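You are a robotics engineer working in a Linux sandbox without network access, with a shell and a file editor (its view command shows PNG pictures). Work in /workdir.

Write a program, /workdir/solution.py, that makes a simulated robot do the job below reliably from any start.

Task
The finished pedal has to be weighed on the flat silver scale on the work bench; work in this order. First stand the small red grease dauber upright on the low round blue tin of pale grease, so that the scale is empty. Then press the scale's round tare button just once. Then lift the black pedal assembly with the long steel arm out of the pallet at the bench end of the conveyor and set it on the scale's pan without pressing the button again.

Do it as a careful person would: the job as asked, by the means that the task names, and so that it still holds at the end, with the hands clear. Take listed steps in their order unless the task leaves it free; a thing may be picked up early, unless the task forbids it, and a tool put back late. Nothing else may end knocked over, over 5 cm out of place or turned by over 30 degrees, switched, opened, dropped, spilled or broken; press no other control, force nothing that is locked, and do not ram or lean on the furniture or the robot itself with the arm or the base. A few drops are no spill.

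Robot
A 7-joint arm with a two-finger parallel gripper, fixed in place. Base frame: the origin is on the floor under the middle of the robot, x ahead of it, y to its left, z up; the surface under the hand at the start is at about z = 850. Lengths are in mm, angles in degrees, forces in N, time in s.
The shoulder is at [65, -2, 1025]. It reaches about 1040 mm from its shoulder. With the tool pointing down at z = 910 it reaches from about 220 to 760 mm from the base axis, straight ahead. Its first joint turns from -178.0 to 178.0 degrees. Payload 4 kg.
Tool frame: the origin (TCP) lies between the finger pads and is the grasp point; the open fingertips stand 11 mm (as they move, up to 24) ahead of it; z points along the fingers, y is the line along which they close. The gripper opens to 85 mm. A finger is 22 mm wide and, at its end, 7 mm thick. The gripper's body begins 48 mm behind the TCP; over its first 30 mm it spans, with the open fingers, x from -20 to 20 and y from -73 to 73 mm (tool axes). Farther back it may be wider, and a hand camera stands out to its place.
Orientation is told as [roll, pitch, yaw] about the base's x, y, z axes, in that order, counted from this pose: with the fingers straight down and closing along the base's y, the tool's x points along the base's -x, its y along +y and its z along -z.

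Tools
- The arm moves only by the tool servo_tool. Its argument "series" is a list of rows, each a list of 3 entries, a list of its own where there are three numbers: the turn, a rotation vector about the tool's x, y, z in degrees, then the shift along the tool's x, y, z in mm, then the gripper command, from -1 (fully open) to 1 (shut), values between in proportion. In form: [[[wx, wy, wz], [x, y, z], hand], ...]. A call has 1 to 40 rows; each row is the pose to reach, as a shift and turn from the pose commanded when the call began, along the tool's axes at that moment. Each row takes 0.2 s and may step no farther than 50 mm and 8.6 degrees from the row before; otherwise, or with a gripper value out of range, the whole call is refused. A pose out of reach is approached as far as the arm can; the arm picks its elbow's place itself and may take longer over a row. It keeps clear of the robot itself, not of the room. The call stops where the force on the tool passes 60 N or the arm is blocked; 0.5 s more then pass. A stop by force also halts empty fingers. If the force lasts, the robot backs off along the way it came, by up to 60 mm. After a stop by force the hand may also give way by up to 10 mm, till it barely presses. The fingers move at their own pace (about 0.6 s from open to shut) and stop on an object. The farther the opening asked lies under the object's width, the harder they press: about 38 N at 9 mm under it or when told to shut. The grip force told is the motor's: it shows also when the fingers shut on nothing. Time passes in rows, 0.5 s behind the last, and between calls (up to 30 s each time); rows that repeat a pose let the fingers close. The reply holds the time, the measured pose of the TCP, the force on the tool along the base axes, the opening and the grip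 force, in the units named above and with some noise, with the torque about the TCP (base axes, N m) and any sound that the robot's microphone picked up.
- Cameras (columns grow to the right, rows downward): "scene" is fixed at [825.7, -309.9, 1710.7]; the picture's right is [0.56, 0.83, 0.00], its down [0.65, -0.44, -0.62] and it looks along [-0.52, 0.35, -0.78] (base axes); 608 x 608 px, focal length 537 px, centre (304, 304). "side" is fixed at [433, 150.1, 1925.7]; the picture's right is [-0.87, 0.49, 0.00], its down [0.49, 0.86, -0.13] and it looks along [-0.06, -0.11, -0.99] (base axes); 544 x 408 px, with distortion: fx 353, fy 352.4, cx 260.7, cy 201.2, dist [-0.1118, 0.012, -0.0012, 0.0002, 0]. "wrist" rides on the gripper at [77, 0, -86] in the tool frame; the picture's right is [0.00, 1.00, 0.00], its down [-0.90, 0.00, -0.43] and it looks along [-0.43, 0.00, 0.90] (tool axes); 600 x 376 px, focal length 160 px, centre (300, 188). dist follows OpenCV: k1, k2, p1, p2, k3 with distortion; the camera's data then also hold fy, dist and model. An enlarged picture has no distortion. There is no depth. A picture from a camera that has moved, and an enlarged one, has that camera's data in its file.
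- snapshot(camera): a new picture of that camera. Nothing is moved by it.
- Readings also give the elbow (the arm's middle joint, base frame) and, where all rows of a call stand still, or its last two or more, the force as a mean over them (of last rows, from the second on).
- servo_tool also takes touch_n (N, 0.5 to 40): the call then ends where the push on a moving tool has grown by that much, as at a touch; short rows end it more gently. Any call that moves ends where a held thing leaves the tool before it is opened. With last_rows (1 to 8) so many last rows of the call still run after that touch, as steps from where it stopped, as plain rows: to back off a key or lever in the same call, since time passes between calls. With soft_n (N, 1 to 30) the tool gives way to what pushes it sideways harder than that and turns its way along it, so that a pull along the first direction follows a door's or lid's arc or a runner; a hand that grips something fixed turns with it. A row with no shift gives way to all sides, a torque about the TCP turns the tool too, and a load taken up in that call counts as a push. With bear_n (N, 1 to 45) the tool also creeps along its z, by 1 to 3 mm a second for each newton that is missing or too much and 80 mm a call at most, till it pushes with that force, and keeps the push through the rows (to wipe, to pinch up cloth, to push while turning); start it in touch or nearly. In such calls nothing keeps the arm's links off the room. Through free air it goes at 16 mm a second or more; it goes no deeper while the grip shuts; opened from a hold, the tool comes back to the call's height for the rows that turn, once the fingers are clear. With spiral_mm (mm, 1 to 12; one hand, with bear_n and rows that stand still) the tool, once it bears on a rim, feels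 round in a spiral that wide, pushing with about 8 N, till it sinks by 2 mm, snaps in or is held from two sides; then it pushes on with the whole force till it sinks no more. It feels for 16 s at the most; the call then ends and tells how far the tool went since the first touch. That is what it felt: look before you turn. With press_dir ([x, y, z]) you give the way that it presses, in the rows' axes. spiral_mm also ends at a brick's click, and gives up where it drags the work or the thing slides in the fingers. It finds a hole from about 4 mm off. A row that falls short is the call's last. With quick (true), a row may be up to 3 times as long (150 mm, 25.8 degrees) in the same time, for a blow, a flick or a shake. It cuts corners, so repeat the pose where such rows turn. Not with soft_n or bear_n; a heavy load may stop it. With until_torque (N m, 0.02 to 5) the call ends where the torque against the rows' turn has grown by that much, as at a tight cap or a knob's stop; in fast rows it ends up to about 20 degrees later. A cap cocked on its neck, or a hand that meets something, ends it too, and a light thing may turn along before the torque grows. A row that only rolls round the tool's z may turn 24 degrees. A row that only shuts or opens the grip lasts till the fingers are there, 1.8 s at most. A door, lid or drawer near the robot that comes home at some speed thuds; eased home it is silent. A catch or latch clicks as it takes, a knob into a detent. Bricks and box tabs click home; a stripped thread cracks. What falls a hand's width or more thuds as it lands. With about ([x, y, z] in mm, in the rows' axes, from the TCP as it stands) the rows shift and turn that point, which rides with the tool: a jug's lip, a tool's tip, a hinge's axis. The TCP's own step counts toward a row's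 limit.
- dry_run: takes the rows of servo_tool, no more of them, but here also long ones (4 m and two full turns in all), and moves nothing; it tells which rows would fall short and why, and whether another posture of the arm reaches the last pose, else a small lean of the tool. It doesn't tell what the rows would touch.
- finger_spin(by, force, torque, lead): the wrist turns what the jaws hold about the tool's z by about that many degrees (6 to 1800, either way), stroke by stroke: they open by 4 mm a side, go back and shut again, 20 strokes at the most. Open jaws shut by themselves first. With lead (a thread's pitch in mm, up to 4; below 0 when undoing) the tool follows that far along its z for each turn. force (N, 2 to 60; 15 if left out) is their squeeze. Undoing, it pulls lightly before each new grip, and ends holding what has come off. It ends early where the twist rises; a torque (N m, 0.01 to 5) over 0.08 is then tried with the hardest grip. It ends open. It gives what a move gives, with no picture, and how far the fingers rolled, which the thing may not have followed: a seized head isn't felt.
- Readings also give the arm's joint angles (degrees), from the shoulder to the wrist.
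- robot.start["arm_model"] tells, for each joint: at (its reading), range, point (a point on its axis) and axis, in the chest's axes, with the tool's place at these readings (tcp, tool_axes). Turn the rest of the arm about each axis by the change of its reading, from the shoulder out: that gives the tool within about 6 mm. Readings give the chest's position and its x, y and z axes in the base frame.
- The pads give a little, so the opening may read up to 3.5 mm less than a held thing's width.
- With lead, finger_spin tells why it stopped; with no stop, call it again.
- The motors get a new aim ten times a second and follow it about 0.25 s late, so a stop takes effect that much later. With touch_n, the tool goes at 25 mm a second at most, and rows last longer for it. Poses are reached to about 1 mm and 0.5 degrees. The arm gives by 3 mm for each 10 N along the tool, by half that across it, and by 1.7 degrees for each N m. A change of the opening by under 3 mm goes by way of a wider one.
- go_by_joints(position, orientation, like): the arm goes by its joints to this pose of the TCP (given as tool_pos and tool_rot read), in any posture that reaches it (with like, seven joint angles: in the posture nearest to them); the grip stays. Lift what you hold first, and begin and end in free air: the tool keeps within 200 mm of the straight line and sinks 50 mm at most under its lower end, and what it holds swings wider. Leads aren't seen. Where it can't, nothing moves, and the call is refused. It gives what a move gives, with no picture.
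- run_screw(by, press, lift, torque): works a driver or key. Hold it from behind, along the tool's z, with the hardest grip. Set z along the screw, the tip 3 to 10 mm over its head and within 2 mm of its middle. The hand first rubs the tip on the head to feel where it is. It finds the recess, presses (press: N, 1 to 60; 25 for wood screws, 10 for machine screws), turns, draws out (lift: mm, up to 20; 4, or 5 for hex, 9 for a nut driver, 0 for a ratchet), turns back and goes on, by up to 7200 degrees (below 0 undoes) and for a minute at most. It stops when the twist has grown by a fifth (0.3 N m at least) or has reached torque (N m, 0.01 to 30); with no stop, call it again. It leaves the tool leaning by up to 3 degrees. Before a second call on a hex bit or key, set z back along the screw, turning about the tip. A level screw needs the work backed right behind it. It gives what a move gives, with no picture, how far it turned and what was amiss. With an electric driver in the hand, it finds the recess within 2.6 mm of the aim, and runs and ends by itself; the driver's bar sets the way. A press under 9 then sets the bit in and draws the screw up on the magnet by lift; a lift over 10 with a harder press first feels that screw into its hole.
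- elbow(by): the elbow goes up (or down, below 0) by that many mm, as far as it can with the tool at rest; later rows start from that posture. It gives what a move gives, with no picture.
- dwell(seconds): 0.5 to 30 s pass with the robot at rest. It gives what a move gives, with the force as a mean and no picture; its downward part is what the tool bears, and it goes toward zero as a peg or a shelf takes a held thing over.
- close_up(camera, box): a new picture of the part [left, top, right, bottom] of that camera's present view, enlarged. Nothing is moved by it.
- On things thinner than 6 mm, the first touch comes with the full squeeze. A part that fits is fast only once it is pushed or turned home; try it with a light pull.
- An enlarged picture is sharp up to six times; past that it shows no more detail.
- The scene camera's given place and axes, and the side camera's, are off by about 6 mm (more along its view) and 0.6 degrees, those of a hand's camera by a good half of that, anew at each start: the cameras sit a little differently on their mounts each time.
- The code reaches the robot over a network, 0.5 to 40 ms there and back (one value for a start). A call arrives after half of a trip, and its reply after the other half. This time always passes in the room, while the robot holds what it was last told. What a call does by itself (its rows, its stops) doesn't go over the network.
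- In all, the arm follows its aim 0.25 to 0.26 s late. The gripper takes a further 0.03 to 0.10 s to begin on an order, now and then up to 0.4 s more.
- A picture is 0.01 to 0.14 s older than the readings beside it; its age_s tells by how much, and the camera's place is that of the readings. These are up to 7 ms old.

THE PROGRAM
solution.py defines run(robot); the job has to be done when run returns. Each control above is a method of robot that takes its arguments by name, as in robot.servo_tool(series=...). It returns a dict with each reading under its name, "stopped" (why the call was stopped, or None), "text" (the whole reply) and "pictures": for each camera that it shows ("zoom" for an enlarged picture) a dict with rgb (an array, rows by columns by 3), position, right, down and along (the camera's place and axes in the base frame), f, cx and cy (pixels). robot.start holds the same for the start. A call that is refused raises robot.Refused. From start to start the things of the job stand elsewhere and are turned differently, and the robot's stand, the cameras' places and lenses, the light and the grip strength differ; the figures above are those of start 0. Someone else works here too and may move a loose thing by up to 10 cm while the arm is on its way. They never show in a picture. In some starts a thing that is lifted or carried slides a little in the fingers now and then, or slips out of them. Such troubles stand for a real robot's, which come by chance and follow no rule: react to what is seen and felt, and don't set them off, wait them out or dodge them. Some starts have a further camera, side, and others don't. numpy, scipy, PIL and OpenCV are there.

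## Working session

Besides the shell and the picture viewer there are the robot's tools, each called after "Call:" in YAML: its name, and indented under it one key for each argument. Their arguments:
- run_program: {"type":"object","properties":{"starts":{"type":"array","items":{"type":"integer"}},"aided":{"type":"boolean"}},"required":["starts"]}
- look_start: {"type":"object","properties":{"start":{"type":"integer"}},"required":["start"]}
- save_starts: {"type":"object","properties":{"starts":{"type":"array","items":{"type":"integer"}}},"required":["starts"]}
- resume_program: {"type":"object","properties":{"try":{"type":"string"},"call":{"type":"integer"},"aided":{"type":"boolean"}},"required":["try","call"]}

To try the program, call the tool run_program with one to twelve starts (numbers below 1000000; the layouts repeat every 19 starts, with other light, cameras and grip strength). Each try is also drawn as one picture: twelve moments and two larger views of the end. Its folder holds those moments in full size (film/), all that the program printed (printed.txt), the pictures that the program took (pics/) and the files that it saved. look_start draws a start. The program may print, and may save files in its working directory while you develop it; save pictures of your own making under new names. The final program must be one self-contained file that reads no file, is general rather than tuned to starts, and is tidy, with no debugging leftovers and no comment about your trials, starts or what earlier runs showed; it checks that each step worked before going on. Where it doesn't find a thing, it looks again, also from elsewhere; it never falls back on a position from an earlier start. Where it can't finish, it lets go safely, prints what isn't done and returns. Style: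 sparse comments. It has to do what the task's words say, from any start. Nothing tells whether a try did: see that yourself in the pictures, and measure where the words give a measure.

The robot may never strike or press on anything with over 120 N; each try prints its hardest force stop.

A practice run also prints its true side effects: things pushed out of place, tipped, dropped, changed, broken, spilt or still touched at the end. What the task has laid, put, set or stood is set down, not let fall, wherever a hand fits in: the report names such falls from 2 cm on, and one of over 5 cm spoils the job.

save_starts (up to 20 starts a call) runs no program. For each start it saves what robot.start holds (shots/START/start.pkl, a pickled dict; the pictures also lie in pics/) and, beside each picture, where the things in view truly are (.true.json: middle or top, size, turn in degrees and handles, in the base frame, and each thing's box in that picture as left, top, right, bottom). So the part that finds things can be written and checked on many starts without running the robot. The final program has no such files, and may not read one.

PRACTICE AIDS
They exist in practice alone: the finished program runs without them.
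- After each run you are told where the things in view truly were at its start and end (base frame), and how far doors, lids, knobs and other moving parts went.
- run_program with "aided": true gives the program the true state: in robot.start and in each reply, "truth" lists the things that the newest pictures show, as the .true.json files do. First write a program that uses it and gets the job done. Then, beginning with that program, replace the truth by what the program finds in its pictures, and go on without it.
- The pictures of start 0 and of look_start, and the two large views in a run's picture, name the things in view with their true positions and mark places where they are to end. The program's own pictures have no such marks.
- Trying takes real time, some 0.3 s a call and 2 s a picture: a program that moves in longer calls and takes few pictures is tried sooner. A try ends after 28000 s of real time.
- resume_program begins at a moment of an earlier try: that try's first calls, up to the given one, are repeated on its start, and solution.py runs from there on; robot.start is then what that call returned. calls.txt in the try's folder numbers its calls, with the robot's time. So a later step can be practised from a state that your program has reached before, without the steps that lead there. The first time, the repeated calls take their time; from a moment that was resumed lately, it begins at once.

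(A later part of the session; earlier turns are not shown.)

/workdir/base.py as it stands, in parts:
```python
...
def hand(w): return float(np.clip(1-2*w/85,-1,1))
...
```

```bash
cd /workdir && cat > final.py <<'E'
"""Stand the grease dauber on its tin, tare the scale, then set the pedal assembly on the pan."""
import itertools
from collections import namedtuple

import cv2
import numpy as np
from scipy.ndimage import maximum_filter
from scipy.optimize import minimize
from scipy.spatial.transform import Rotation

UP = np.array([0.0, 0.0, 1.0])
DOWN = np.diag([-1.0, 1.0, -1.0])
SHOULDER = np.array([60.0, 0.0, 1025.0])
WRIST_TO_TCP, REACH, LOADED_RADIUS = 310, 695, 646
BENCH_Z, PAN_Z, BUTTON_Z, TIN_Z, NEST_Z = 850.0, 868.0, 871.0, 874.0, 897.0
BENCH_MIDDLE, PALLET_MIDDLE = np.array([420.0, 500.0, BENCH_Z]), np.array([570.0, -120.0, NEST_Z])

# Places to look from: TCP, yaw, tilt.
BENCH_VIEWS = [((340, 450, 1150), 10, 0), ((480, 450, 1120), 10, 14), ((330, 620, 1080), 35, 16),
               ((280, 380, 1100), 20, 0), ((430, 540, 1030), 25, 6), ((560, 380, 1040), 5, 8)]
PEDAL_VIEWS = [((540, -100, 1170), -90, -25), ((520, -170, 1150), -90, -25), ((500, 0, 1190), -90, -25),
               ((480, -60, 1170), -50, -10), ((520, 230, 1170), -90, -25), ((470, 470, 1150), -90, -25)]

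Pose = namedtuple("Pose", "at axes")


class Unfinished(Exception):
    pass


# Geometry

def gap(a, b):
    return np.linalg.norm((a - b)[:2])


def heading(v):
    return np.degrees(np.arctan2(v[1], v[0]))


def turned(yaw, pitch=0.0):
    return Rotation.from_euler("ZY", [yaw, pitch], degrees=True).as_matrix()


def tool(yaw, tilt):
    """Tool axes; a positive tilt leans the fingers away from the camera's side, toward the yaw."""
    return turned(yaw, -tilt) @ DOWN


def outward(at, tilt):
    return tool(heading(at - SHOULDER) - 30, tilt)


def stretch(at, axes):
    return np.linalg.norm(at - WRIST_TO_TCP * axes[:, 2] - SHOULDER)


def tilt_for(*points):
    return next((t for t in range(0, 40, 2) if all(stretch(p, outward(p, t)) < REACH for p in points)), 40)


def within_reach(at, axes, way=None):
    way = (SHOULDER - at) * [1, 1, 0] if way is None else way * np.sign(way @ (SHOULDER - at))
    options = [at + way / np.linalg.norm(way) * k for k in range(0, 200, 5)]
    return next((p for p in options if stretch(p, axes) < REACH), options[-1])


def box(x0, x1, y0, y1, z0, z1):
    return np.array(list(itertools.product((x0, x1), (y0, y1), (z0, z1))), float)


def circle(radius, z=0.0):
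    return np.array([[radius * np.cos(a), radius * np.sin(a), z] for a in np.radians(range(0, 360, 10))])


def placed(solids, pose):
    return [solid @ pose.axes.T + pose.at for solid in solids]


def mirrored(solids):
    return solids + [solid * [1, -1, 1] for solid in solids]


# Shapes as convex solids. The pedal's y runs along its steel arm; the scale's origin is its button.

DAUBER_HANDLE = [np.vstack([circle(8, 12), circle(10.7, 16), circle(10.7, 67), circle(8, 70)])]
DAUBER_FOOT = [np.vstack([circle(18, 0), circle(18, 12)])]
PEDAL_BODY = [box(-76, 55, -7, 90, 0, 8), box(-64, 51, -98, 100, 0, 7), box(40, 75, -97, -20, 0, 9),
              box(-26, -8, -89, 48, 0, 83), box(-26, 44, -75, -46, 0, 114), box(10, 50, -3, 47, 0, 98),
              box(20, 49, -50, 72, 0, 80)]
PEDAL_PAD = [box(-155, -105, 245, 293, 120, 125)]
PEDAL_HALF_BASE, PEDAL_WEIGHT_AT = np.array([76, 100]), np.array([-19, 54, 0])
PEDAL_GRIP, PEDAL_TILT = np.array([-7, 52, 93]), -25
PAN_MIDDLE, PAN_HALF = np.array([55, -104, PAN_Z - BUTTON_Z]), np.array([73, 70])
OPEN_PADS = mirrored([np.vstack([box(-10.5, 10.5, 43, 50.5, -27, 7), box(-6.5, 6.5, 43, 50.5, -27, 11)])])
AROUND_TIPS = mirrored([box(-25, 25, 25, 52, 3, 31)])


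def gripper_solids(opening):
    half, tip = opening / 2, 24 - 13 * (opening / 85) ** 2
    return mirrored([box(-13, 14, half - 2, half + 14, tip - 40, tip + 2),
                     box(-16, 14, half - 1, half + 34, tip - 60, tip - 34),
                     box(-20, 20, half / 2, half + 42, -90, tip - 48), box(-30, 24, 0, 38, -100, -56)])


# Pictures

def ramp(values, low, high):
    return np.clip((values - low) / (high - low), 0, 1).astype(np.float32)


class View:
    """A picture of the wrist camera; free is 1 where the gripper doesn't hide the room."""

    def __init__(self, picture, hand, opening, offset, tint):
        self.rgb = (picture["rgb"] / (255 * tint)).astype(np.float32)
        self.hue, self.sat, self.val = cv2.split(cv2.cvtColor(self.rgb, cv2.COLOR_RGB2HSV))
        self.eye = np.array(picture["position"], float) + hand.axes @ offset
        self.axes = np.array([picture["right"], picture["down"], picture["along"]], float)
        self.focal = picture["f"]
        self.centre = np.array([picture["cx"], picture["cy"]]) - 0.5
        self.free = 1 - self.draw(placed(gripper_solids(opening), hand)).astype(np.float32)

    def pixels(self, points):
        local = (points - self.eye) @ self.axes.T
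        return self.centre + self.focal * local[..., :2] / np.maximum(local[..., 2:], 1.0)

    def point(self, pixel, z):
        ray = np.append((pixel - self.centre) / self.focal, 1) @ self.axes
        return self.eye + ray * (z - self.eye[2]) / min(ray[2], -1e-3)

    def pixels_per_mm(self, at):
        return self.focal / max((at - self.eye) @ self.axes[2], 1.0)

    def draw(self, solids):
        mask = np.zeros(self.val.shape, np.uint8)
        for solid in solids:
            corners = np.round(np.clip(self.pixels(solid), -1e4, 1e4) * 16).astype(np.int32)
            cv2.fillConvexPoly(mask, cv2.convexHull(corners), 1, shift=4)
        return mask

    def sample(self, image, points):
        uv = np.clip(self.pixels(points), -1e4, 1e4).astype(np.float32)
        return cv2.remap(image, uv[..., 0], uv[..., 1], cv2.INTER_LINEAR)

    def colour(self, hue, spread, sat):
        off = np.abs((self.hue - hue + 180) % 360 - 180)
        return ramp(off, spread + 3, spread - 3) * ramp(self.sat, sat - 0.1, sat + 0.1) * ramp(self.val, 0.06, 0.12)

    def red(self):
        return self.colour(0, 14, 0.36)

    def dark(self):
        light = np.percentile(self.val[self.free > 0], 75)
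        return ramp(self.val, 0.65 * light, 0.4 * light)

    def cast(self):
        grey = np.median(self.rgb[(self.free > 0) & (self.sat < 0.4) & (self.dark() == 0)], axis=0)
        return grey / grey.mean()


def grid(centre, z, half, step):
    ticks = step * np.arange(-np.ceil(half / step), np.ceil(half / step) + 1)
    return np.stack(np.broadcast_arrays(centre[0] + ticks[None, :], centre[1] + ticks[:, None], z), -1)


def ring(inner, outer, step):
    radius = np.linalg.norm(grid((0, 0), 0, outer, step), axis=-1)
    return ramp(radius, inner - step / 2, inner + step / 2) * ramp(radius, outer + step / 2, outer - step / 2)


def local_mean(image, valid, kernel):
    """Mean of the visible part under the kernel, and how large that part is."""
    total, seen = [cv2.filter2D(layer, -1, kernel / kernel.sum(), borderType=cv2.BORDER_CONSTANT)
                   for layer in (image * valid, valid)]
    return total / np.maximum(seen, 0.02), seen


def peaks(score, least, size, count):
    found = np.argwhere((score >= least) & (score == maximum_filter(score, size)))
    return sorted(map(tuple, found), key=lambda index: -score[index])[:count]


def fit(evidence, valid, outline, start, steps):
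    """How well the mask outline(q) can be made to cover the evidence (0 to 1), and that q."""
    weight = (1 - 2 * evidence) * valid

    def cost(q):
        mask = outline(q)
        return cv2.mean(weight, mask)[0] * cv2.countNonZero(mask)

    q, steps = np.array(start, float), np.array(steps, float)
    for size in (1, -0.5):
        simplex = np.vstack([np.zeros(len(q)), size * np.eye(len(q))])
        q = q + steps * minimize(lambda s: cost(q + s * steps), simplex[0], method="Nelder-Mead",
                                 options=dict(initial_simplex=simplex, xatol=0.03, fatol=np.inf)).x
    mask = outline(q)
    margin = 2 * int(np.sqrt(mask.sum()) / 12) + 3
    around = cv2.dilate(mask, np.ones((margin, margin))) * valid
    return (evidence * mask * valid).sum() / max((np.maximum(evidence, mask) * around).sum(), 1), q


def best(scored):
    return max(scored, key=lambda entry: entry[0], default=(0, None))


# The arm

class Arm:
    def __init__(self, robot):
        self.robot, self.opening = robot, 85
        self.camera_offset, self.camera_tint = np.zeros(3), np.ones(3)
        self.note(robot.start)

    def note(self, reply):
        self.at = np.array(reply["tool_pos"], float)
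        self.axes = Rotation.from_euler("xyz", reply["tool_rot"], degrees=True).as_matrix() @ DOWN
        self.force = np.array(reply.get("mean force", reply["force"]))
        self.torque = np.array(reply["wrist_torque"])
        self.width, self.text = reply["grip_width"], reply["text"]
        return not reply["stopped"]

    def holding(self):
        return self.opening == 0 and self.width > 6

    def shift(self, by=(0, 0, 0), turn=(0, 0, 0), step=40, hold=1, opening=None, **options):
        """Move by a shift and a rotation vector in base axes; False if the move was stopped."""
        self.opening = self.opening if opening is None else opening
        by, turn = self.axes.T @ by, self.axes.T @ turn
        rows = int(np.clip(np.ceil(max(np.linalg.norm(by) / step, np.linalg.norm(turn) / 7.5)), 1, 40 - hold))
        shares = np.minimum(np.arange(1, rows + hold + 1) / rows, 1)
        series = [[(turn * s).tolist(), (by * s).tolist(), 1 - 2 * self.opening / 85] for s in shares]
        return self.note(self.robot.servo_tool(series=series, **options))

    def go(self, at, axes=None, **options):
        turn = np.zeros(3) if axes is None else Rotation.from_matrix(axes @ self.axes.T).as_rotvec(degrees=True)
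        return self.shift(at - self.at, turn, **options)

    def rise(self, z, **options):
        if self.at[2] < z:
            self.go(within_reach(np.array([*self.at[:2], z]), self.axes), **options)

    def travel(self, at, axes):
        """Cross at a safe height and by the joints, so that the arm arrives untwisted."""
        self.rise(1140)
        high = within_reach(np.array([*at[:2], max(at[2], 1140)]), axes)
        azimuth = heading(high - SHOULDER)
        roll = (heading(axes[:, 1]) - 90 - azimuth) % 360 - 180
        orientation = Rotation.from_matrix(axes @ DOWN).as_euler("xyz", degrees=True)
        try:
            self.note(self.robot.go_by_joints(position=high.tolist(), orientation=orientation.tolist(),
                                              like=[azimuth, 25, 0, 60, 0, 95, roll]))
        except self.robot.Refused:
            self.go(high, axes)
        if np.linalg.norm(at - self.at) > 5:
            self.go(at, axes)

    def touch_down(self, deepest, force):
        """Lower until the same touch comes twice; False if nothing is met."""
        for _ in range(5):
            before = self.at[2]
            if self.shift(UP * min(deepest - before, -4), step=2.5, touch_n=force) or not self.holding():
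                return False
            if before - self.at[2] < 5:
                return True
        return False

    def view(self, reply):
        self.note(reply)
        picture, = reply["pictures"].values()
        return View(picture, Pose(self.at, self.axes), self.width, self.camera_offset, self.camera_tint)

    def look(self):
        return self.view(self.robot.snapshot(camera="wrist"))

    def zoom(self, view, at, half):
        size = np.array(view.val.shape[::-1])
        part = size * np.clip(2 * half * view.pixels_per_mm(at) / size[1], 1 / 6, 1)
        corner = np.clip(view.pixels(at) - part / 2, 0, size - part)
        return self.view(self.robot.close_up(camera="wrist", box=[int(v) for v in (*corner, *(corner + part))]))


def calibrate(arm):
    """Take the camera's colour cast from the bench, and its true place from the open fingertips."""
    for at, yaw, tilt in BENCH_VIEWS[:3]:
        arm.travel(np.array(at, float), tool(yaw, tilt))
        view = arm.look()
        arm.camera_tint = arm.camera_tint * view.cast()
        close = arm.zoom(view, arm.at + 5 * arm.axes[:, 2], 42)
        pads = lambda q: close.draw(placed(OPEN_PADS, Pose(arm.at - arm.axes @ q, arm.axes)))
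        around = close.draw(placed(AROUND_TIPS, Pose(arm.at, arm.axes)))
        overlap, offset = fit(close.dark(), around, pads, [0, 0, 0], [2, 2, 2])
        if overlap > 0.86:
            arm.camera_offset = offset
            return


def search(arm, name, see, near, vantages):
    """Look from here, then from one vantage point after another."""
    found = see(arm, near)
    for at, yaw, tilt in vantages:
        if found is None:
            arm.travel(np.array(at, float), tool(yaw, tilt))
            found = see(arm, near)
    if found is None:
        raise Unfinished(f"the {name} wasn't found")
    return found


def on_bench(at):
    return np.all(np.abs(at - BENCH_MIDDLE)[:2] < [340, 320])


# Finding the dauber

def upright(pose):
    return pose.axes[2, 2] > 0.9


def dauber_pose(q, z):
    """Standing at (x, y), or lying with its handle there and turned by a third value."""
    if len(q) == 2:
        return Pose(np.array([*q, z]), np.eye(3))
    axes = turned(q[2], 97)
    return Pose(np.array([*q[:2], z + 14]) - 42 * axes[:, 2], axes)


def red_spots(view):
    """Red things of about the dauber's size that are in full view."""
    _, labels, stats, centres = cv2.connectedComponentsWithStats((view.red() > 0.5).astype(np.uint8))
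    cut_off = labels[cv2.erode(view.free, np.ones((3, 3)), borderValue=0) == 0]
    for label, area in enumerate(stats[:, cv2.CC_STAT_AREA]):
        if label and area >= 12 and label not in cut_off:
            at = view.point(centres[label], PAN_Z + 30)
            if on_bench(at) and 200 < area / view.pixels_per_mm(at) ** 2 < 4000:
                yield at


def fit_dauber(view, spot, supports):
    red, pixel = view.red(), view.pixels(spot)

    def handle(pose):
        foot_in_front = (view.eye - pose.at) @ pose.axes[:, 2] < 12
        return view.draw(placed(DAUBER_HANDLE, pose)) & ~view.draw(placed(DAUBER_FOOT, pose) * int(foot_in_front))

    def attempt(z, start):
        overlap, q = fit(red, view.free, lambda q: handle(dauber_pose(q, z)), start, [3, 3, 20][:len(start)])
        return overlap, dauber_pose(q, z)

    def beige_foot(pose):
        foot = view.draw(placed(DAUBER_FOOT, pose)) * (red < 0.1) > 0
        return foot.any() and np.median((view.rgb[foot, 0] - view.rgb[foot, 2]) / (view.val[foot] + 0.05)) > 0.03

    standing = best(attempt(z, view.point(pixel, z + 42)[:2]) for z in supports)
    if standing[0] > 0.9:
        return standing
    lying = [attempt(z, [*view.point(pixel, z + 14)[:2], yaw]) for z in supports for yaw in range(0, 360, 60)]
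    return best([standing] + [(overlap - 0.15 + 0.12 * beige_foot(pose), pose) for overlap, pose in lying])


def see_dauber(arm, near, tin):
    view = arm.look()
    for spot in sorted(red_spots(view), key=lambda at: gap(at, near))[:3]:
        on_tin = gap(view.point(view.pixels(spot), TIN_Z + 42), tin) < 35
        overlap, pose = fit_dauber(arm.zoom(view, spot, 60), spot, [TIN_Z] if on_tin else [PAN_Z, BENCH_Z])
        if overlap > 0.72:
            return pose
    return None


# Finding the tin and the scale

def grease_discs(view, near, half):
    """Yellowish discs of the tin's size, each with the share of its rim that shows as one."""
    step = max(1, half / 200)
    points = grid(near, TIN_Z, half, step)
    grease, clear = view.colour(42, 24, 0.18), view.free * (1 - view.red())
    flat, valid = view.sample(grease, points), view.sample(clear, points)
    inside, _ = local_mean(flat, valid, ring(22, 39, step))
    outside, seen = local_mean(flat, valid, ring(41, 52, step))
    for index in peaks((inside - outside) * (seen > 0.3), 0.4, 15, 8):
        circles = points[index] + np.array([circle(34), circle(47)])
        shown, (inner, outer) = view.sample(clear, circles).min(0), view.sample(grease, circles)
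        if on_bench(points[index]):
            yield 0.5 + np.mean((inner * (1 - outer) - 0.5) * shown), points[index]


def see_tin(arm, near):
    view = arm.look()
    rim, at = best(grease_discs(view, near, 350))
    if rim > 0.6:
        rim, at = best(grease_discs(arm.zoom(view, at, 70), at, 60))
    return at if rim > 0.69 else None


def dark_discs(view, near, half):
    """Dark discs of the button's size, each with its contrast all round."""
    step = max(0.75, half / 200)
    points = grid(near, BUTTON_Z, half, step)
    light = np.log(view.val + 0.02)
    flat, valid = view.sample(light, points), view.sample(view.free, points)
    inside, seen = local_mean(flat, valid, ring(4, 8.5, step))
    outside, _ = local_mean(flat, valid, ring(9.5, 14, step))
    for index in peaks((outside - inside) * (seen > 0.8), 0.1, 9, 40):
        inner, outer = view.sample(light, points[index] + np.array([circle(7), circle(12)]))
        yield np.percentile(outer - inner, 15), points[index]


def display_beside(view, button):
    """How clearly a greenish display lies beside the button, and at which yaw."""
    patch = grid((0, 0), 0, 36, 2).reshape(-1, 3)
    edge = np.maximum(np.abs(patch[:, 0]) - 30, np.abs(patch[:, 1]) - 12)
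    patch, inner = patch[edge < 6.5] + [55, 0, PAN_Z - BUTTON_Z], edge[edge < 6.5] < 0.5
    fan = button + np.array([patch @ turned(yaw).T for yaw in range(360)])
    green = view.sample((view.rgb @ np.float32([-0.5, 1, -0.5])) / (view.val + 0.05), fan)
    shown = view.sample(view.free * ramp(view.sat, 0.45, 0.35), fan)
    display, border = [(green * shown)[:, part].sum(1) / (shown[:, part].sum(1) + 1) for part in (inner, ~inner)]
    contrast = (display - border) * ramp(shown.mean(1), 0.3, 0.6)
    return contrast.max(), contrast.argmax()


def see_scale(arm, near):
    view = arm.look()
    spots = [(darkness * display_beside(view, at)[0], at) for darkness, at in dark_discs(view, near, 280)
             if darkness > 0.05 and on_bench(at)]
    for _, spot in sorted(spots, key=lambda entry: -entry[0])[:3]:
        close = arm.zoom(view, spot, 95)
        darkness, button = best(dark_discs(close, spot, 20))
        if darkness > 0.2:
            contrast, yaw = display_beside(close, button)
            if contrast > 0.018:
                return Pose(button, turned(yaw))
    return None


def follow_scale(arm, scale):
    """The scale as it stands now, with the pedal hiding much of it."""
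    darkness, button = best(dark_discs(arm.zoom(arm.look(), scale.at, 60), scale.at, 20))
    if darkness > 0.2 and gap(button, scale.at) < 8:
        return scale
    return see_scale(arm, scale.at) or scale


# Finding the pedal

def dark_oblongs(view, near, half):
    """Rough (x, y, yaw) of dark patches shaped like the pedal's base."""
    points = grid(near, NEST_Z + 15, half + 130, 5)
    dark, valid = view.sample(view.dark(), points), view.sample(view.free, points)
    yaws, scores = range(0, 180, 15), []
    for yaw in yaws:
        local = np.abs(grid((0, 0), 0, 180, 5) @ turned(yaw))
        edge = np.maximum(local[..., 0] - 68, local[..., 1] - 100)
        inside, seen = local_mean(dark, valid, np.float32(edge < 0))
        sides = [local_mean(dark, valid, np.float32((edge > 10) & (edge < 40) & (side > 0)))[0]
                 for side in np.multiply.outer([1, -1], (grid((0, 0), 0, 180, 5) @ turned(yaw))[..., 0])]
        scores.append((inside - np.maximum(*sides)) * ramp(seen, 0.3, 0.6))
    scores = np.array(scores)
    for row, column in peaks(scores.max(0), 0.25, 15, 3):
        yield np.array([*points[row, column, :2], yaws[scores[:, row, column].argmax()]])


def see_pedal(arm, near):
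    """The upright pedal by its black outline; the foot pad tells its front from its back."""
    view = arm.look()
    dark, valid = view.dark(), view.free * (1 - view.colour(228, 15, 0.5))

    def attempt(z, start):
        pose = lambda q: Pose(np.array([*q[:2], z]), turned(q[2]))
        overlap, q = fit(dark, valid, lambda q: view.draw(placed(PEDAL_BODY, pose(q))), start, [8, 8, 5])
        pad = cv2.mean(dark * valid, view.draw(placed(PEDAL_PAD, pose(q))))[0]
        return overlap * (pad > 0.3), pose(q)

    for guess in dark_oblongs(view, near, 250):
        supports = [PAN_Z, BENCH_Z] if on_bench(np.append(guess[:2], 0)) else [NEST_Z, PAN_Z]
        overlap, pose = best(attempt(z, guess + [0, 0, turn]) for z in supports for turn in (0, 180))
        if overlap > 0.68:
            return pose
    return None


# Step 1: the dauber

def dauber_grip(dauber, tin):
    """Where the hand takes the dauber, and the tool's tilt at which the dauber is then upright."""
    along = dauber.axes[:, 2]
    if upright(dauber):
        tilt = tilt_for(dauber.at + 135 * UP, tin + 120 * UP)
        return Pose(dauber.at + 55 * along, outward(dauber.at, tilt)), tilt
    at = dauber.at + 56 * along + 14 * UP
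    lean = next((t for t in range(50, 20, -5) if stretch(at + 40 * UP, tool(heading(along), -t)) < REACH), 20)
    return Pose(at, tool(heading(along), -lean)), 97 - lean


def reach_for_dauber(arm, dauber, tin):
    """Bring the open fingers round the dauber, looking on the way; None if it has moved."""
    grip, _ = dauber_grip(dauber, tin)
    hover = within_reach(grip.at - 110 * grip.axes[:, 2], grip.axes)
    if upright(dauber) and np.trace(grip.axes.T @ arm.axes) > 1.5:
        arm.go(hover, grip.axes, opening=56)
    else:
        arm.travel(hover, grip.axes)
    for back in (50, 0, 0):
        seen = see_dauber(arm, dauber.at, tin)
        if seen is None or gap(seen.at, dauber.at) > 20 or seen.axes[:, 2] @ dauber.axes[:, 2] < 0.9:
            return None
        dauber = seen
        grip, _ = dauber_grip(dauber, tin)
        target = grip.at - back * grip.axes[:, 2]
        if np.linalg.norm(target - arm.at) < 3:
            break
        if upright(dauber):
            arm.go(target, grip.axes, step=15, opening=56)
        else:
            arm.go(target, grip.axes, step=5, opening=44, touch_n=10)
    return dauber


def carry_to_tin(arm, dauber, tin):
    """Set the held dauber down on the tin, unless it is lost on the way."""
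    _, tilt = dauber_grip(dauber, tin)
    foot = arm.axes.T @ (dauber.at - arm.at)

    def above(tin, clearance):
        options = [turned(-turn) @ outward(tin, tilt) for turn in (0, 30, 60, 90)]
        axes = next((a for a in options if stretch(tin, a) > 330), options[-1])
        return tin + clearance * UP - axes @ foot, axes

    arm.shift(UP * max(TIN_Z + 24 - dauber.at[2], 20), step=10)
    if arm.holding() and not upright(dauber):
        arm.travel(*above(tin, 24))
    for _ in range(4):
        if not arm.holding() or not arm.go(*above(tin, 24), step=20, hold=2):
            return
        seen = see_tin(arm, tin)
        if seen is None:
            seen = search(arm, "tin", see_tin, tin, BENCH_VIEWS)
            arm.travel(*above(seen, 24))
        tin, moved = seen, gap(seen, tin)
        if moved < 6:
            arm.touch_down(above(tin, -10)[0][2], 3)
            return


def stand_dauber(arm):
    """Returns where the dauber stood at first, which is on the scale."""
    tin = search(arm, "tin", see_tin, BENCH_MIDDLE, BENCH_VIEWS)
    see = lambda arm, near: see_dauber(arm, near, tin)
    dauber = search(arm, "dauber", see, BENCH_MIDDLE, BENCH_VIEWS)
    origin = dauber.at
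    for _ in range(8):
        taken = reach_for_dauber(arm, dauber, tin)
        if taken is not None:
            arm.shift(opening=0, hold=3)
            if arm.holding():
                carry_to_tin(arm, taken, tin)
        let_go(arm)
        tin = search(arm, "tin", see_tin, tin, BENCH_VIEWS)
        dauber = search(arm, "dauber", see, arm.at, BENCH_VIEWS)
        if upright(dauber) and gap(dauber.at, tin) < 22:
            return origin
    raise Unfinished("the dauber couldn't be stood on the tin")


# Step 2: the tare button

def press_tare(arm, near):
    """Returns the scale's pose. The button is pressed anew only if it didn't click."""
    hover = np.array([*near[:2], 1010])
    arm.go(hover, outward(hover, tilt_for(hover)), opening=85)
    scale = search(arm, "scale", see_scale, near, BENCH_VIEWS)
    for _ in range(5):
        tilt = tilt_for(scale.at + 60 * UP)
        axes = outward(scale.at, tilt)
        lowest_tip = axes @ [min(0.8 * tilt, 8), 0, 23]
        arm.go(within_reach(scale.at + 90 * UP - lowest_tip, axes), axes, opening=85)
        expected, scale = scale, search(arm, "scale", see_scale, scale.at, BENCH_VIEWS)
        if gap(scale.at, expected.at) > 10 or gap(arm.at, scale.at) > 70:
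            continue
        arm.go(scale.at + 35 * UP - lowest_tip, axes, step=20, opening=0, hold=2)
        arm.go(scale.at + 12 * UP - lowest_tip, axes, step=10)
        arm.shift(-22 * UP, step=1.5, touch_n=10)
        heard = arm.text
        arm.shift(70 * UP, step=20)
        if "click" in heard + arm.text:
            return scale
    raise Unfinished("the tare button didn't click")


# Step 3: the pedal

def pedal_tool(axes):
    return axes @ tool(-90, PEDAL_TILT)


def grasp_pedal(arm, pedal):
    """Pinch the steel arm's edge to centre the hand on it, then slide down to grip above the centre of weight."""
    axes = pedal_tool(pedal.axes)
    entry = pedal.at + pedal.axes @ (PEDAL_GRIP + [0, 14, 20])
    arm.go(entry + 40 * UP, axes, step=25, opening=36, hold=2)
    unloaded = arm.force
    if not arm.go(entry, axes, step=5, touch_n=8):
        return None
    arm.shift(opening=0, hold=7, soft_n=1)
    if not 9 < arm.width < 17:
        return None
    side, axes = pedal.axes[:, 0], arm.axes
    grip = pedal.at + pedal.axes @ PEDAL_GRIP
    grip += side * (side @ (arm.at - grip))
    arm.shift(opening=16, hold=2)
    arm.go(grip, axes, step=3, touch_n=10)
    arm.shift(opening=0, hold=7, soft_n=1)
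    return unloaded if 9 < arm.width < 17 and np.linalg.norm(arm.at - grip) < 10 else None


def draw_off_pins(arm, pedal, unloaded):
    """Take the weight and rise in small steps, yielding sideways so that the nest's pins don't bind."""
    low = arm.at[2]
    arm.shift(pedal.axes @ [0.5, 0, 7], pedal.axes @ [0, 0.9, 0], step=2, hold=3)
    for _ in range(20):
        if not arm.holding() or arm.at[2] - low > 17:
            return arm.holding()
        force, torque = pedal.axes.T @ (arm.force - unloaded), pedal.axes.T @ arm.torque
        give = pedal.axes @ (force * [0.4, 0.3, 0])
        if force[2] > -17.5:
            arm.shift(give + 4 * UP, step=2.5, hold=2)
        else:
            twist = [0, np.clip(3 * (torque[1] + 0.17), -0.7, 0.7), 1.7 * torque[2]]
            arm.shift(give - 2 * UP, pedal.axes @ twist, hold=3)
    return False


def pan_margins(pedal, scale):
    """How far the pedal's middle and weight lie inside the pan, and its base clear of the button."""
    inside = min(np.min(PAN_HALF - np.abs(scale.axes.T @ (point - scale.at) - PAN_MIDDLE)[:2])
                 for point in (pedal.at, pedal.at + pedal.axes @ PEDAL_WEIGHT_AT))
    return inside, np.max(np.abs(pedal.axes.T @ (scale.at - pedal.at))[:2] - PEDAL_HALF_BASE) - 9


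def place_on_pan(pedal, scale):
    """The most central place that spares the button and where the shoulder can still bear the load."""
    quarters = round(heading(scale.axes.T @ pedal.axes[:, 0]) / 90)
    axes = scale.axes @ turned(90 * quarters)
    pan = scale.at + scale.axes @ PAN_MIDDLE
    load = axes @ PEDAL_GRIP - WRIST_TO_TCP / 2 * pedal_tool(axes)[:, 2]

    def cost(at):
        inside, clear = pan_margins(Pose(at, axes), scale)
        strain = gap(at + load, SHOULDER) - LOADED_RADIUS
        return gap(at, pan) + 10 * sum(max(fault, 0) for fault in (20 - inside, 16 - clear, strain))

    return Pose(min(grid(pan, PAN_Z, 51, 3).reshape(-1, 3), key=cost), axes)


def carry_to_pan(arm, pedal, scale, held):
    """Lift the pedal over the pallet's posts and set it on the pan, unless it is lost on the way."""
    def above(place, clearance):
        return place.at + place.axes @ held.at + clearance * UP, place.axes @ held.axes

    place = place_on_pan(pedal, scale)
    hover, axes = above(place, 105)
    legs = [above(pedal, 70)]
    if gap(pedal.at, place.at) > 200:
        high = within_reach(*above(pedal, NEST_Z + 150 - pedal.at[2]), way=pedal.axes[:, 0])
        past = np.array([*(hover + 150 * (high - hover) / gap(high, hover))[:2], high[2]])
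        legs += [(high, legs[0][1]), (within_reach(past, axes), axes)]
    for at, leg_axes in legs + [(hover, axes)]:
        if not (arm.go(at, leg_axes, step=28) and arm.holding()):
            return
    seen = follow_scale(arm, scale)
    if seen is not scale:
        place = place_on_pan(pedal, seen)
        arm.go(*above(place, 105), step=20)
    if arm.holding() and arm.go(*above(place, 36), step=20):
        arm.touch_down(above(place, -15)[0][2], 10)


def weigh_pedal(arm, scale):
    arm.travel(np.array(PEDAL_VIEWS[0][0], float), tool(*PEDAL_VIEWS[0][1:]))
    arm.shift(opening=85, hold=2)
    pedal = search(arm, "pedal", see_pedal, PALLET_MIDDLE, PEDAL_VIEWS[1:])
    for _ in range(6):
        axes = pedal_tool(pedal.axes)
        arm.go(within_reach(pedal.at + pedal.axes @ [-7, 45, 220], axes), axes)
        seen = see_pedal(arm, pedal.at)
        if seen is not None and gap(seen.at, pedal.at) < 40:
            pedal = seen
            unloaded = grasp_pedal(arm, pedal)
            held = Pose(pedal.axes.T @ (arm.at - pedal.at), pedal.axes.T @ arm.axes)
            if unloaded is not None and draw_off_pins(arm, pedal, unloaded):
                carry_to_pan(arm, pedal, scale, held)
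            let_go(arm)
        arm.rise(1110, opening=85)
        pedal = search(arm, "pedal", see_pedal, arm.at, PEDAL_VIEWS)
        if on_bench(pedal.at):
            scale = follow_scale(arm, scale)
            inside, clear = pan_margins(pedal, scale)
            if inside > 5 and clear > 0:
                return
    raise Unfinished("the pedal couldn't be set on the pan")


def let_go(arm):
    """Rest what is held on whatever lies below, open the fingers and draw them clear."""
    heavy = arm.width < 17
    if arm.holding():
        arm.touch_down(BENCH_Z + (85 if heavy else 20), 10 if heavy else 3)
    arm.shift(opening=max(arm.opening, 17 if heavy and arm.holding() else 56), hold=2)
    arm.shift(55 * UP if heavy else -70 * arm.axes[:, 2], step=15)
    arm.rise(990, opening=85, hold=2)


def run(robot):
    arm = Arm(robot)
    to_do = ["stand the dauber on the tin", "press the tare button", "set the pedal on the pan"]
    try:
        calibrate(arm)
        near_scale = stand_dauber(arm)
        to_do.pop(0)
        scale = press_tare(arm, near_scale)
        to_do.pop(0)
        weigh_pedal(arm, scale)
    except (Unfinished, robot.Refused) as trouble:
        print(f"Not done: {', '.join(to_do)} ({trouble}).")
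        let_go(arm)
E
cat > harness.py <<'E'


import pickle, sys, time
np.set_printoptions(precision=1, suppress=True, linewidth=220)
_run = run
def run(robot):
    L = open('log.txt', 'w', buffering=1); data = []; K = {}; G = globals()
    names = dict(see_dauber='grease dauber', see_tin='grease tin', see_scale='parts scale tare button', see_pedal='pedal assembly')
    def who():
        f = sys._getframe(2); s = []
        while f:
            if f.f_code.co_name not in ('shift', 'go', 'call', 'run', '<lambda>', '<module>', 'w', 'look', 'zoom', 'view'): s.append(f.f_code.co_name)
            if f.f_code.co_name == 'run': break
            f = f.f_back
        return '<'.join(s[:2])
    class Proxy:
        start = robot.start; Refused = robot.Refused
        def __getattr__(self, name):
            def call(**kw):
                if 'SABOTAGE' in G: kw = G['SABOTAGE'](robot, name, who(), kw) or kw
                r = getattr(robot, name)(**kw)
                T = {t['name']: t for t in r.get('truth') or []}
                for n in names.values():
                    if n in T: K[n] = T[n]
                if name in ('snapshot', 'close_up'):
                    data.append(dict(name=who(), pic=list(r['pictures'].values())[0], truth=r.get('truth'), p=np.array(r['tool_pos']), w=r['grip_width'],
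                                     R=Rotation.from_euler('xyz', r['tool_rot'], degrees=True).as_matrix() @ DOWN))
                else:
                    odd = [l[:48] for l in r['text'].split('\n') if l.startswith(('heard', 'stopped', 'out of'))]
                    rel = [(np.array(T[n]['centre']) - r['tool_pos'], T[n].get('tilt')) for n in ('grease dauber', 'pedal assembly') if n in T and 6 < r['grip_width'] < 26 and np.linalg.norm(np.array(T[n]['centre']) - r['tool_pos']) < 120]
                    print(who(), r['t'], np.array(r['tool_pos']), np.array(r.get('mean force', r['force'])), r['wrist_torque'], r['grip_width'], odd or '', *('REL %s %s' % x for x in rel), file=L)
                return r
            return call
    def wrap(n):
        f = G[n]
        def w(*a):
            t0 = time.process_time(); r = f(*a); t = K.get(names[n])
            at = None if r is None else r.at if isinstance(r, Pose) else r
            print('   ', n, len(data), at, '' if not isinstance(r, Pose) else 'yaw %.1f up %.2f' % (heading(r.axes[:, 0]), r.axes[2, 2]),
                  'ERR %s' % (at - t['centre'])[:2] if t and at is not None else t and t['centre'], '%.1fs' % (time.process_time() - t0), file=L)
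            return r
        G[n] = w
    for n in names: wrap(n)
    _best = G['best']
    def best_(s):
        r = _best(s); n = sys._getframe(1).f_code.co_name
        print('       best', n, round(float(r[0]), 2), file=L); return r
    G['best'] = best_
    _cal = G['calibrate']
    def cal(arm):
        _cal(arm); print('CAL', arm.camera_offset, arm.camera_tint * 100, file=L); data[0]['offset'] = arm.camera_offset
    G['calibrate'] = cal
    try: _run(Proxy())
    finally: pickle.dump(data, open('data.pkl', 'wb'))
E
cat final.py harness.py > solution.py; python -c "import solution"; wc -l final.py
```

```text
725 final.py
```

Call:
run_program:
  starts: [19,31]
  aided: true

```text
start 19: the program crashed; ended at 5 s after 3 calls; force stops 0; side effects: none; picture: runs/020_start19/film.png
truly, at the start (base frame, mm): grease dauber middle [490.0, 379.0, 903.0], turned -51.0 degrees; grease tin middle [291.0, 404.0, 862.0], turned 108.0 degrees; parts scale tare button middle [395.0, 433.0, 869.0], slid to -0.0 (shut 0.0, open 2.0); pedal assembly middle [575.0, -198.0, 955.0], turned 180.0 degrees; parts scale pan top [450.0, 329.0, 868.0], turned 180.0 degrees; parts scale middle [450.0, 347.0, 859.0], turned 180.0 degrees; black block middle [507.0, -3.0, 918.0], turned 180.0 degrees; pedal arm middle [522.0, -66.0, 992.0], turned to -0.0 degrees (shut 0.0, open 13.0); fixture pallet middle [585.0, -100.0, 921.0], turned -180.0 degrees
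truly, at the end (base frame, mm): grease dauber middle [490.0, 379.0, 903.0], turned -51.0 degrees; grease tin middle [291.0, 404.0, 862.0], turned 108.0 degrees; parts scale tare button middle [395.0, 433.0, 869.0], slid to -0.0 (shut 0.0, open 2.0); pedal assembly middle [575.0, -198.0, 955.0], turned 180.0 degrees; parts scale pan top [450.0, 329.0, 868.0], turned 180.0 degrees; parts scale middle [450.0, 347.0, 859.0], turned 180.0 degrees; cap screw middle [115.0, 441.0, 859.0], turned -12.0 degrees; cap screw middle [97.0, 503.0, 859.0], turned -82.0 degrees; parts bin middle [80.0, 440.0, 885.0], turned -180.0 degrees; cap screw middle [92.0, 479.0, 859.0], turned -70.0 degrees; cap screw middle [81.0, 464.0, 859.0], turned 112.0 degrees; cap screw middle [69.0, 421.0, 859.0], turned 98.0 degrees; pivot bush middle [116.0, 628.0, 864.0], turned 139.0 degrees; cap screw middle [46.0, 483.0, 859.0], turned 4.0 degrees; parts bin middle [80.0, 640.0, 885.0], turned 180.0 degrees; pivot bush middle [61.0, 626.0, 864.0], turned -56.0 degrees
truly, parts that move: parts scale tare button slides from 0 (shut) to 2 (open) mm: -0 at the start, -0 to -0 on the way, -0 at the end; pedal arm turns from 0 (shut) to 13 (open) degrees: -0 at the start, -0 to -0 on the way, -0 at the end
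Traceback (most recent call last):
  File "solution.py", line 778, in run
    try: _run(Proxy())
         ~~~~^^^^^^^^^
  File "solution.py", line 717, in run
    calibrate(arm)
    ~~~~~~~~~^^^^^
  File "solution.py", line 776, in cal
    _cal(arm); print('CAL', arm.camera_offset, arm.camera_tint * 100, file=L); data[0]['offset'] = arm.camera_offset
    ~~~~^^^^^
  File "solution.py", line 287, in calibrate
    view = arm.look()
  File "solution.py", line 274, in look
    return self.view(self.robot.snapshot(camera="wrist"))
                     ~~~~~~~~~~~~~~~~~~~^^^^^^^^^^^^^^^^
  File "solution.py", line 751, in call
    data.append(dict(name=who(), pic=list(r['pictures'].values())[0], truth=r.get('truth'), p=np.array(r['tool_pos']), w=r['grip_width'],
                                                                                                       ~^^^^^^^^^^^^
KeyError: 'tool_pos'

start 31: the program crashed; ended at 3 s after 3 calls; force stops 0; side effects: none; picture: runs/020_start31/film.png
truly, at the start (base frame, mm): grease dauber middle [627.0, 471.0, 903.0], turned 44.0 degrees; grease tin middle [187.0, 327.0, 862.0], turned -16.0 degrees; parts scale tare button middle [552.0, 516.0, 869.0], slid to -0.0 (shut 0.0, open 2.0); pedal assembly middle [625.0, -148.0, 955.0], turned 180.0 degrees; parts scale pan top [607.0, 412.0, 868.0], turned 180.0 degrees; parts bin middle [130.0, 490.0, 885.0], turned 180.0 degrees; cap screw middle [165.0, 491.0, 859.0], turned -12.0 degrees; cap screw middle [119.0, 471.0, 859.0], turned 98.0 degrees; cap screw middle [132.0, 514.0, 859.0], turned 112.0 degrees; cap screw middle [143.0, 529.0, 859.0], turned -70.0 degrees; line direction switch middle [-25.0, 500.0, 947.0], turned to -40.0 degrees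 (shut -40.0, open 40.0); cap screw middle [148.0, 553.0, 859.0], turned -82.0 degrees; cap screw middle [96.0, 533.0, 859.0], turned 4.0 degrees; pivot bush middle [166.0, 678.0, 864.0], turned 139.0 degrees; parts bin middle [130.0, 690.0, 885.0], turned 180.0 degrees; ram switch middle [-120.0, 500.0, 947.0], turned to -40.0 degrees (shut -40.0, open 40.0)
truly, at the end (base frame, mm): grease dauber middle [627.0, 471.0, 903.0], turned 44.0 degrees; grease tin middle [187.0, 327.0, 862.0], turned -16.0 degrees; parts scale tare button middle [552.0, 516.0, 869.0], slid to -0.0 (shut 0.0, open 2.0); pedal assembly middle [625.0, -148.0, 955.0], turned 180.0 degrees; parts scale pan top [607.0, 412.0, 868.0], turned 180.0 degrees; cap screw middle [165.0, 491.0, 859.0], turned -12.0 degrees; parts bin middle [130.0, 490.0, 885.0], turned 180.0 degrees; cap screw middle [143.0, 529.0, 859.0], turned -70.0 degrees; cap screw middle [148.0, 553.0, 859.0], turned -82.0 degrees; cap screw middle [132.0, 514.0, 859.0], turned 112.0 degrees; cap screw middle [119.0, 471.0, 859.0], turned 98.0 degrees; cap screw middle [96.0, 533.0, 859.0], turned 4.0 degrees; parts scale middle [607.0, 430.0, 859.0], turned 180.0 degrees; pivot bush middle [166.0, 678.0, 864.0], turned 139.0 degrees; parts bin middle [130.0, 690.0, 885.0], turned 180.0 degrees; line direction switch middle [-25.0, 500.0, 947.0], turned to -40.0 degrees (shut -40.0, open 40.0)
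truly, parts that move: parts scale tare button slides from 0 (shut) to 2 (open) mm: -0 at the start, -0 to -0 on the way, -0 at the end; line direction switch turns from -40 (shut) to 40 (open) degrees: -40 at the start, -40 to -40 on the way, -40 at the end; ram switch turns from -40 (shut) to 40 (open) degrees: -40 at the start, -40 to -40 on the way, -40 at the end
Traceback (most recent call last):
  File "solution.py", line 778, in run
    try: _run(Proxy())
         ~~~~^^^^^^^^^
  File "solution.py", line 717, in run
    calibrate(arm)
    ~~~~~~~~~^^^^^
  File "solution.py", line 776, in cal
    _cal(arm); print('CAL', arm.camera_offset, arm.camera_tint * 100, file=L); data[0]['offset'] = arm.camera_offset
    ~~~~^^^^^
  File "solution.py", line 287, in calibrate
    view = arm.look()
  File "solution.py", line 274, in look
    return self.view(self.robot.snapshot(camera="wrist"))
                     ~~~~~~~~~~~~~~~~~~~^^^^^^^^^^^^^^^^
  File "solution.py", line 751, in call
    data.append(dict(name=who(), pic=list(r['pictures'].values())[0], truth=r.get('truth'), p=np.array(r['tool_pos']), w=r['grip_width'],
                                                                                                       ~^^^^^^^^^^^^
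KeyError: 'tool_pos'
```

```bash
cd /workdir && python - <<'E'
s=open('final.py').read()
s=s.replace('''        self.note(reply)
        picture, =''','''        picture, =''')
open('final.py','w').write(s)
s=open('harness.py').read()
s=s.replace("p=np.array(r['tool_pos']), w=r['grip_width'],","p=np.array(K['r']['tool_pos']), w=K['r']['grip_width'],").replace("from_euler('xyz', r['tool_rot']","from_euler('xyz', K['r']['tool_rot']").replace("                    odd = [","                    K['r'] = r\n                    odd = [").replace("K = {};","K = {'r': robot.start};")
open('harness.py','w').write(s)
E
cat final.py harness.py > solution.py
```

```text
(no output)
```

Call:
run_program:
  starts: [19]
  aided: true

```text
start 19: the program ran to its end; ended at 92 s after 74 calls; force stops 0; side effects: none; picture: runs/021_start19/film.png
truly, at the start (base frame, mm): grease dauber middle [490.0, 379.0, 903.0], turned -51.0 degrees; grease tin middle [291.0, 404.0, 862.0], turned 108.0 degrees; parts scale tare button middle [395.0, 433.0, 869.0], slid to -0.0 (shut 0.0, open 2.0); pedal assembly middle [575.0, -198.0, 955.0], turned 180.0 degrees; parts scale pan top [450.0, 329.0, 868.0], turned 180.0 degrees; parts scale middle [450.0, 347.0, 859.0], turned 180.0 degrees; black block middle [507.0, -3.0, 918.0], turned 180.0 degrees; pedal arm middle [522.0, -66.0, 992.0], turned to -0.0 degrees (shut 0.0, open 13.0); fixture pallet middle [585.0, -100.0, 921.0], turned -180.0 degrees
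truly, at the end (base frame, mm): grease dauber middle [291.0, 402.0, 909.0], turned -32.0 degrees; grease tin middle [291.0, 404.0, 862.0], turned 108.0 degrees; parts scale tare button middle [395.0, 433.0, 869.0], slid to -0.0 (shut 0.0, open 2.0); pedal assembly middle [448.0, 307.0, 926.0], turned 180.0 degrees; parts scale pan top [450.0, 329.0, 868.0], turned 180.0 degrees; pedal arm middle [396.0, 439.0, 963.0], turned to -0.0 degrees (shut 0.0, open 13.0); parts scale middle [450.0, 347.0, 859.0], turned 180.0 degrees; black block middle [507.0, -3.0, 918.0], turned 180.0 degrees; cap screw middle [115.0, 441.0, 859.0], turned -12.0 degrees; parts bin middle [80.0, 440.0, 885.0], turned -180.0 degrees; cap screw middle [92.0, 479.0, 859.0], turned -70.0 degrees; cap screw middle [97.0, 503.0, 859.0], turned -82.0 degrees
truly, parts that move: parts scale tare button slides from 0 (shut) to 2 (open) mm: -0 at the start, -0 to 1.6 on the way, -0 at the end; pedal arm turns from 0 (shut) to 13 (open) degrees: -0 at the start, -0 to -0 on the way, -0 at the end; line direction switch turns from -40 (shut) to 40 (open) degrees: -40 at the start, -40 to -40 on the way, -40 at the end
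```

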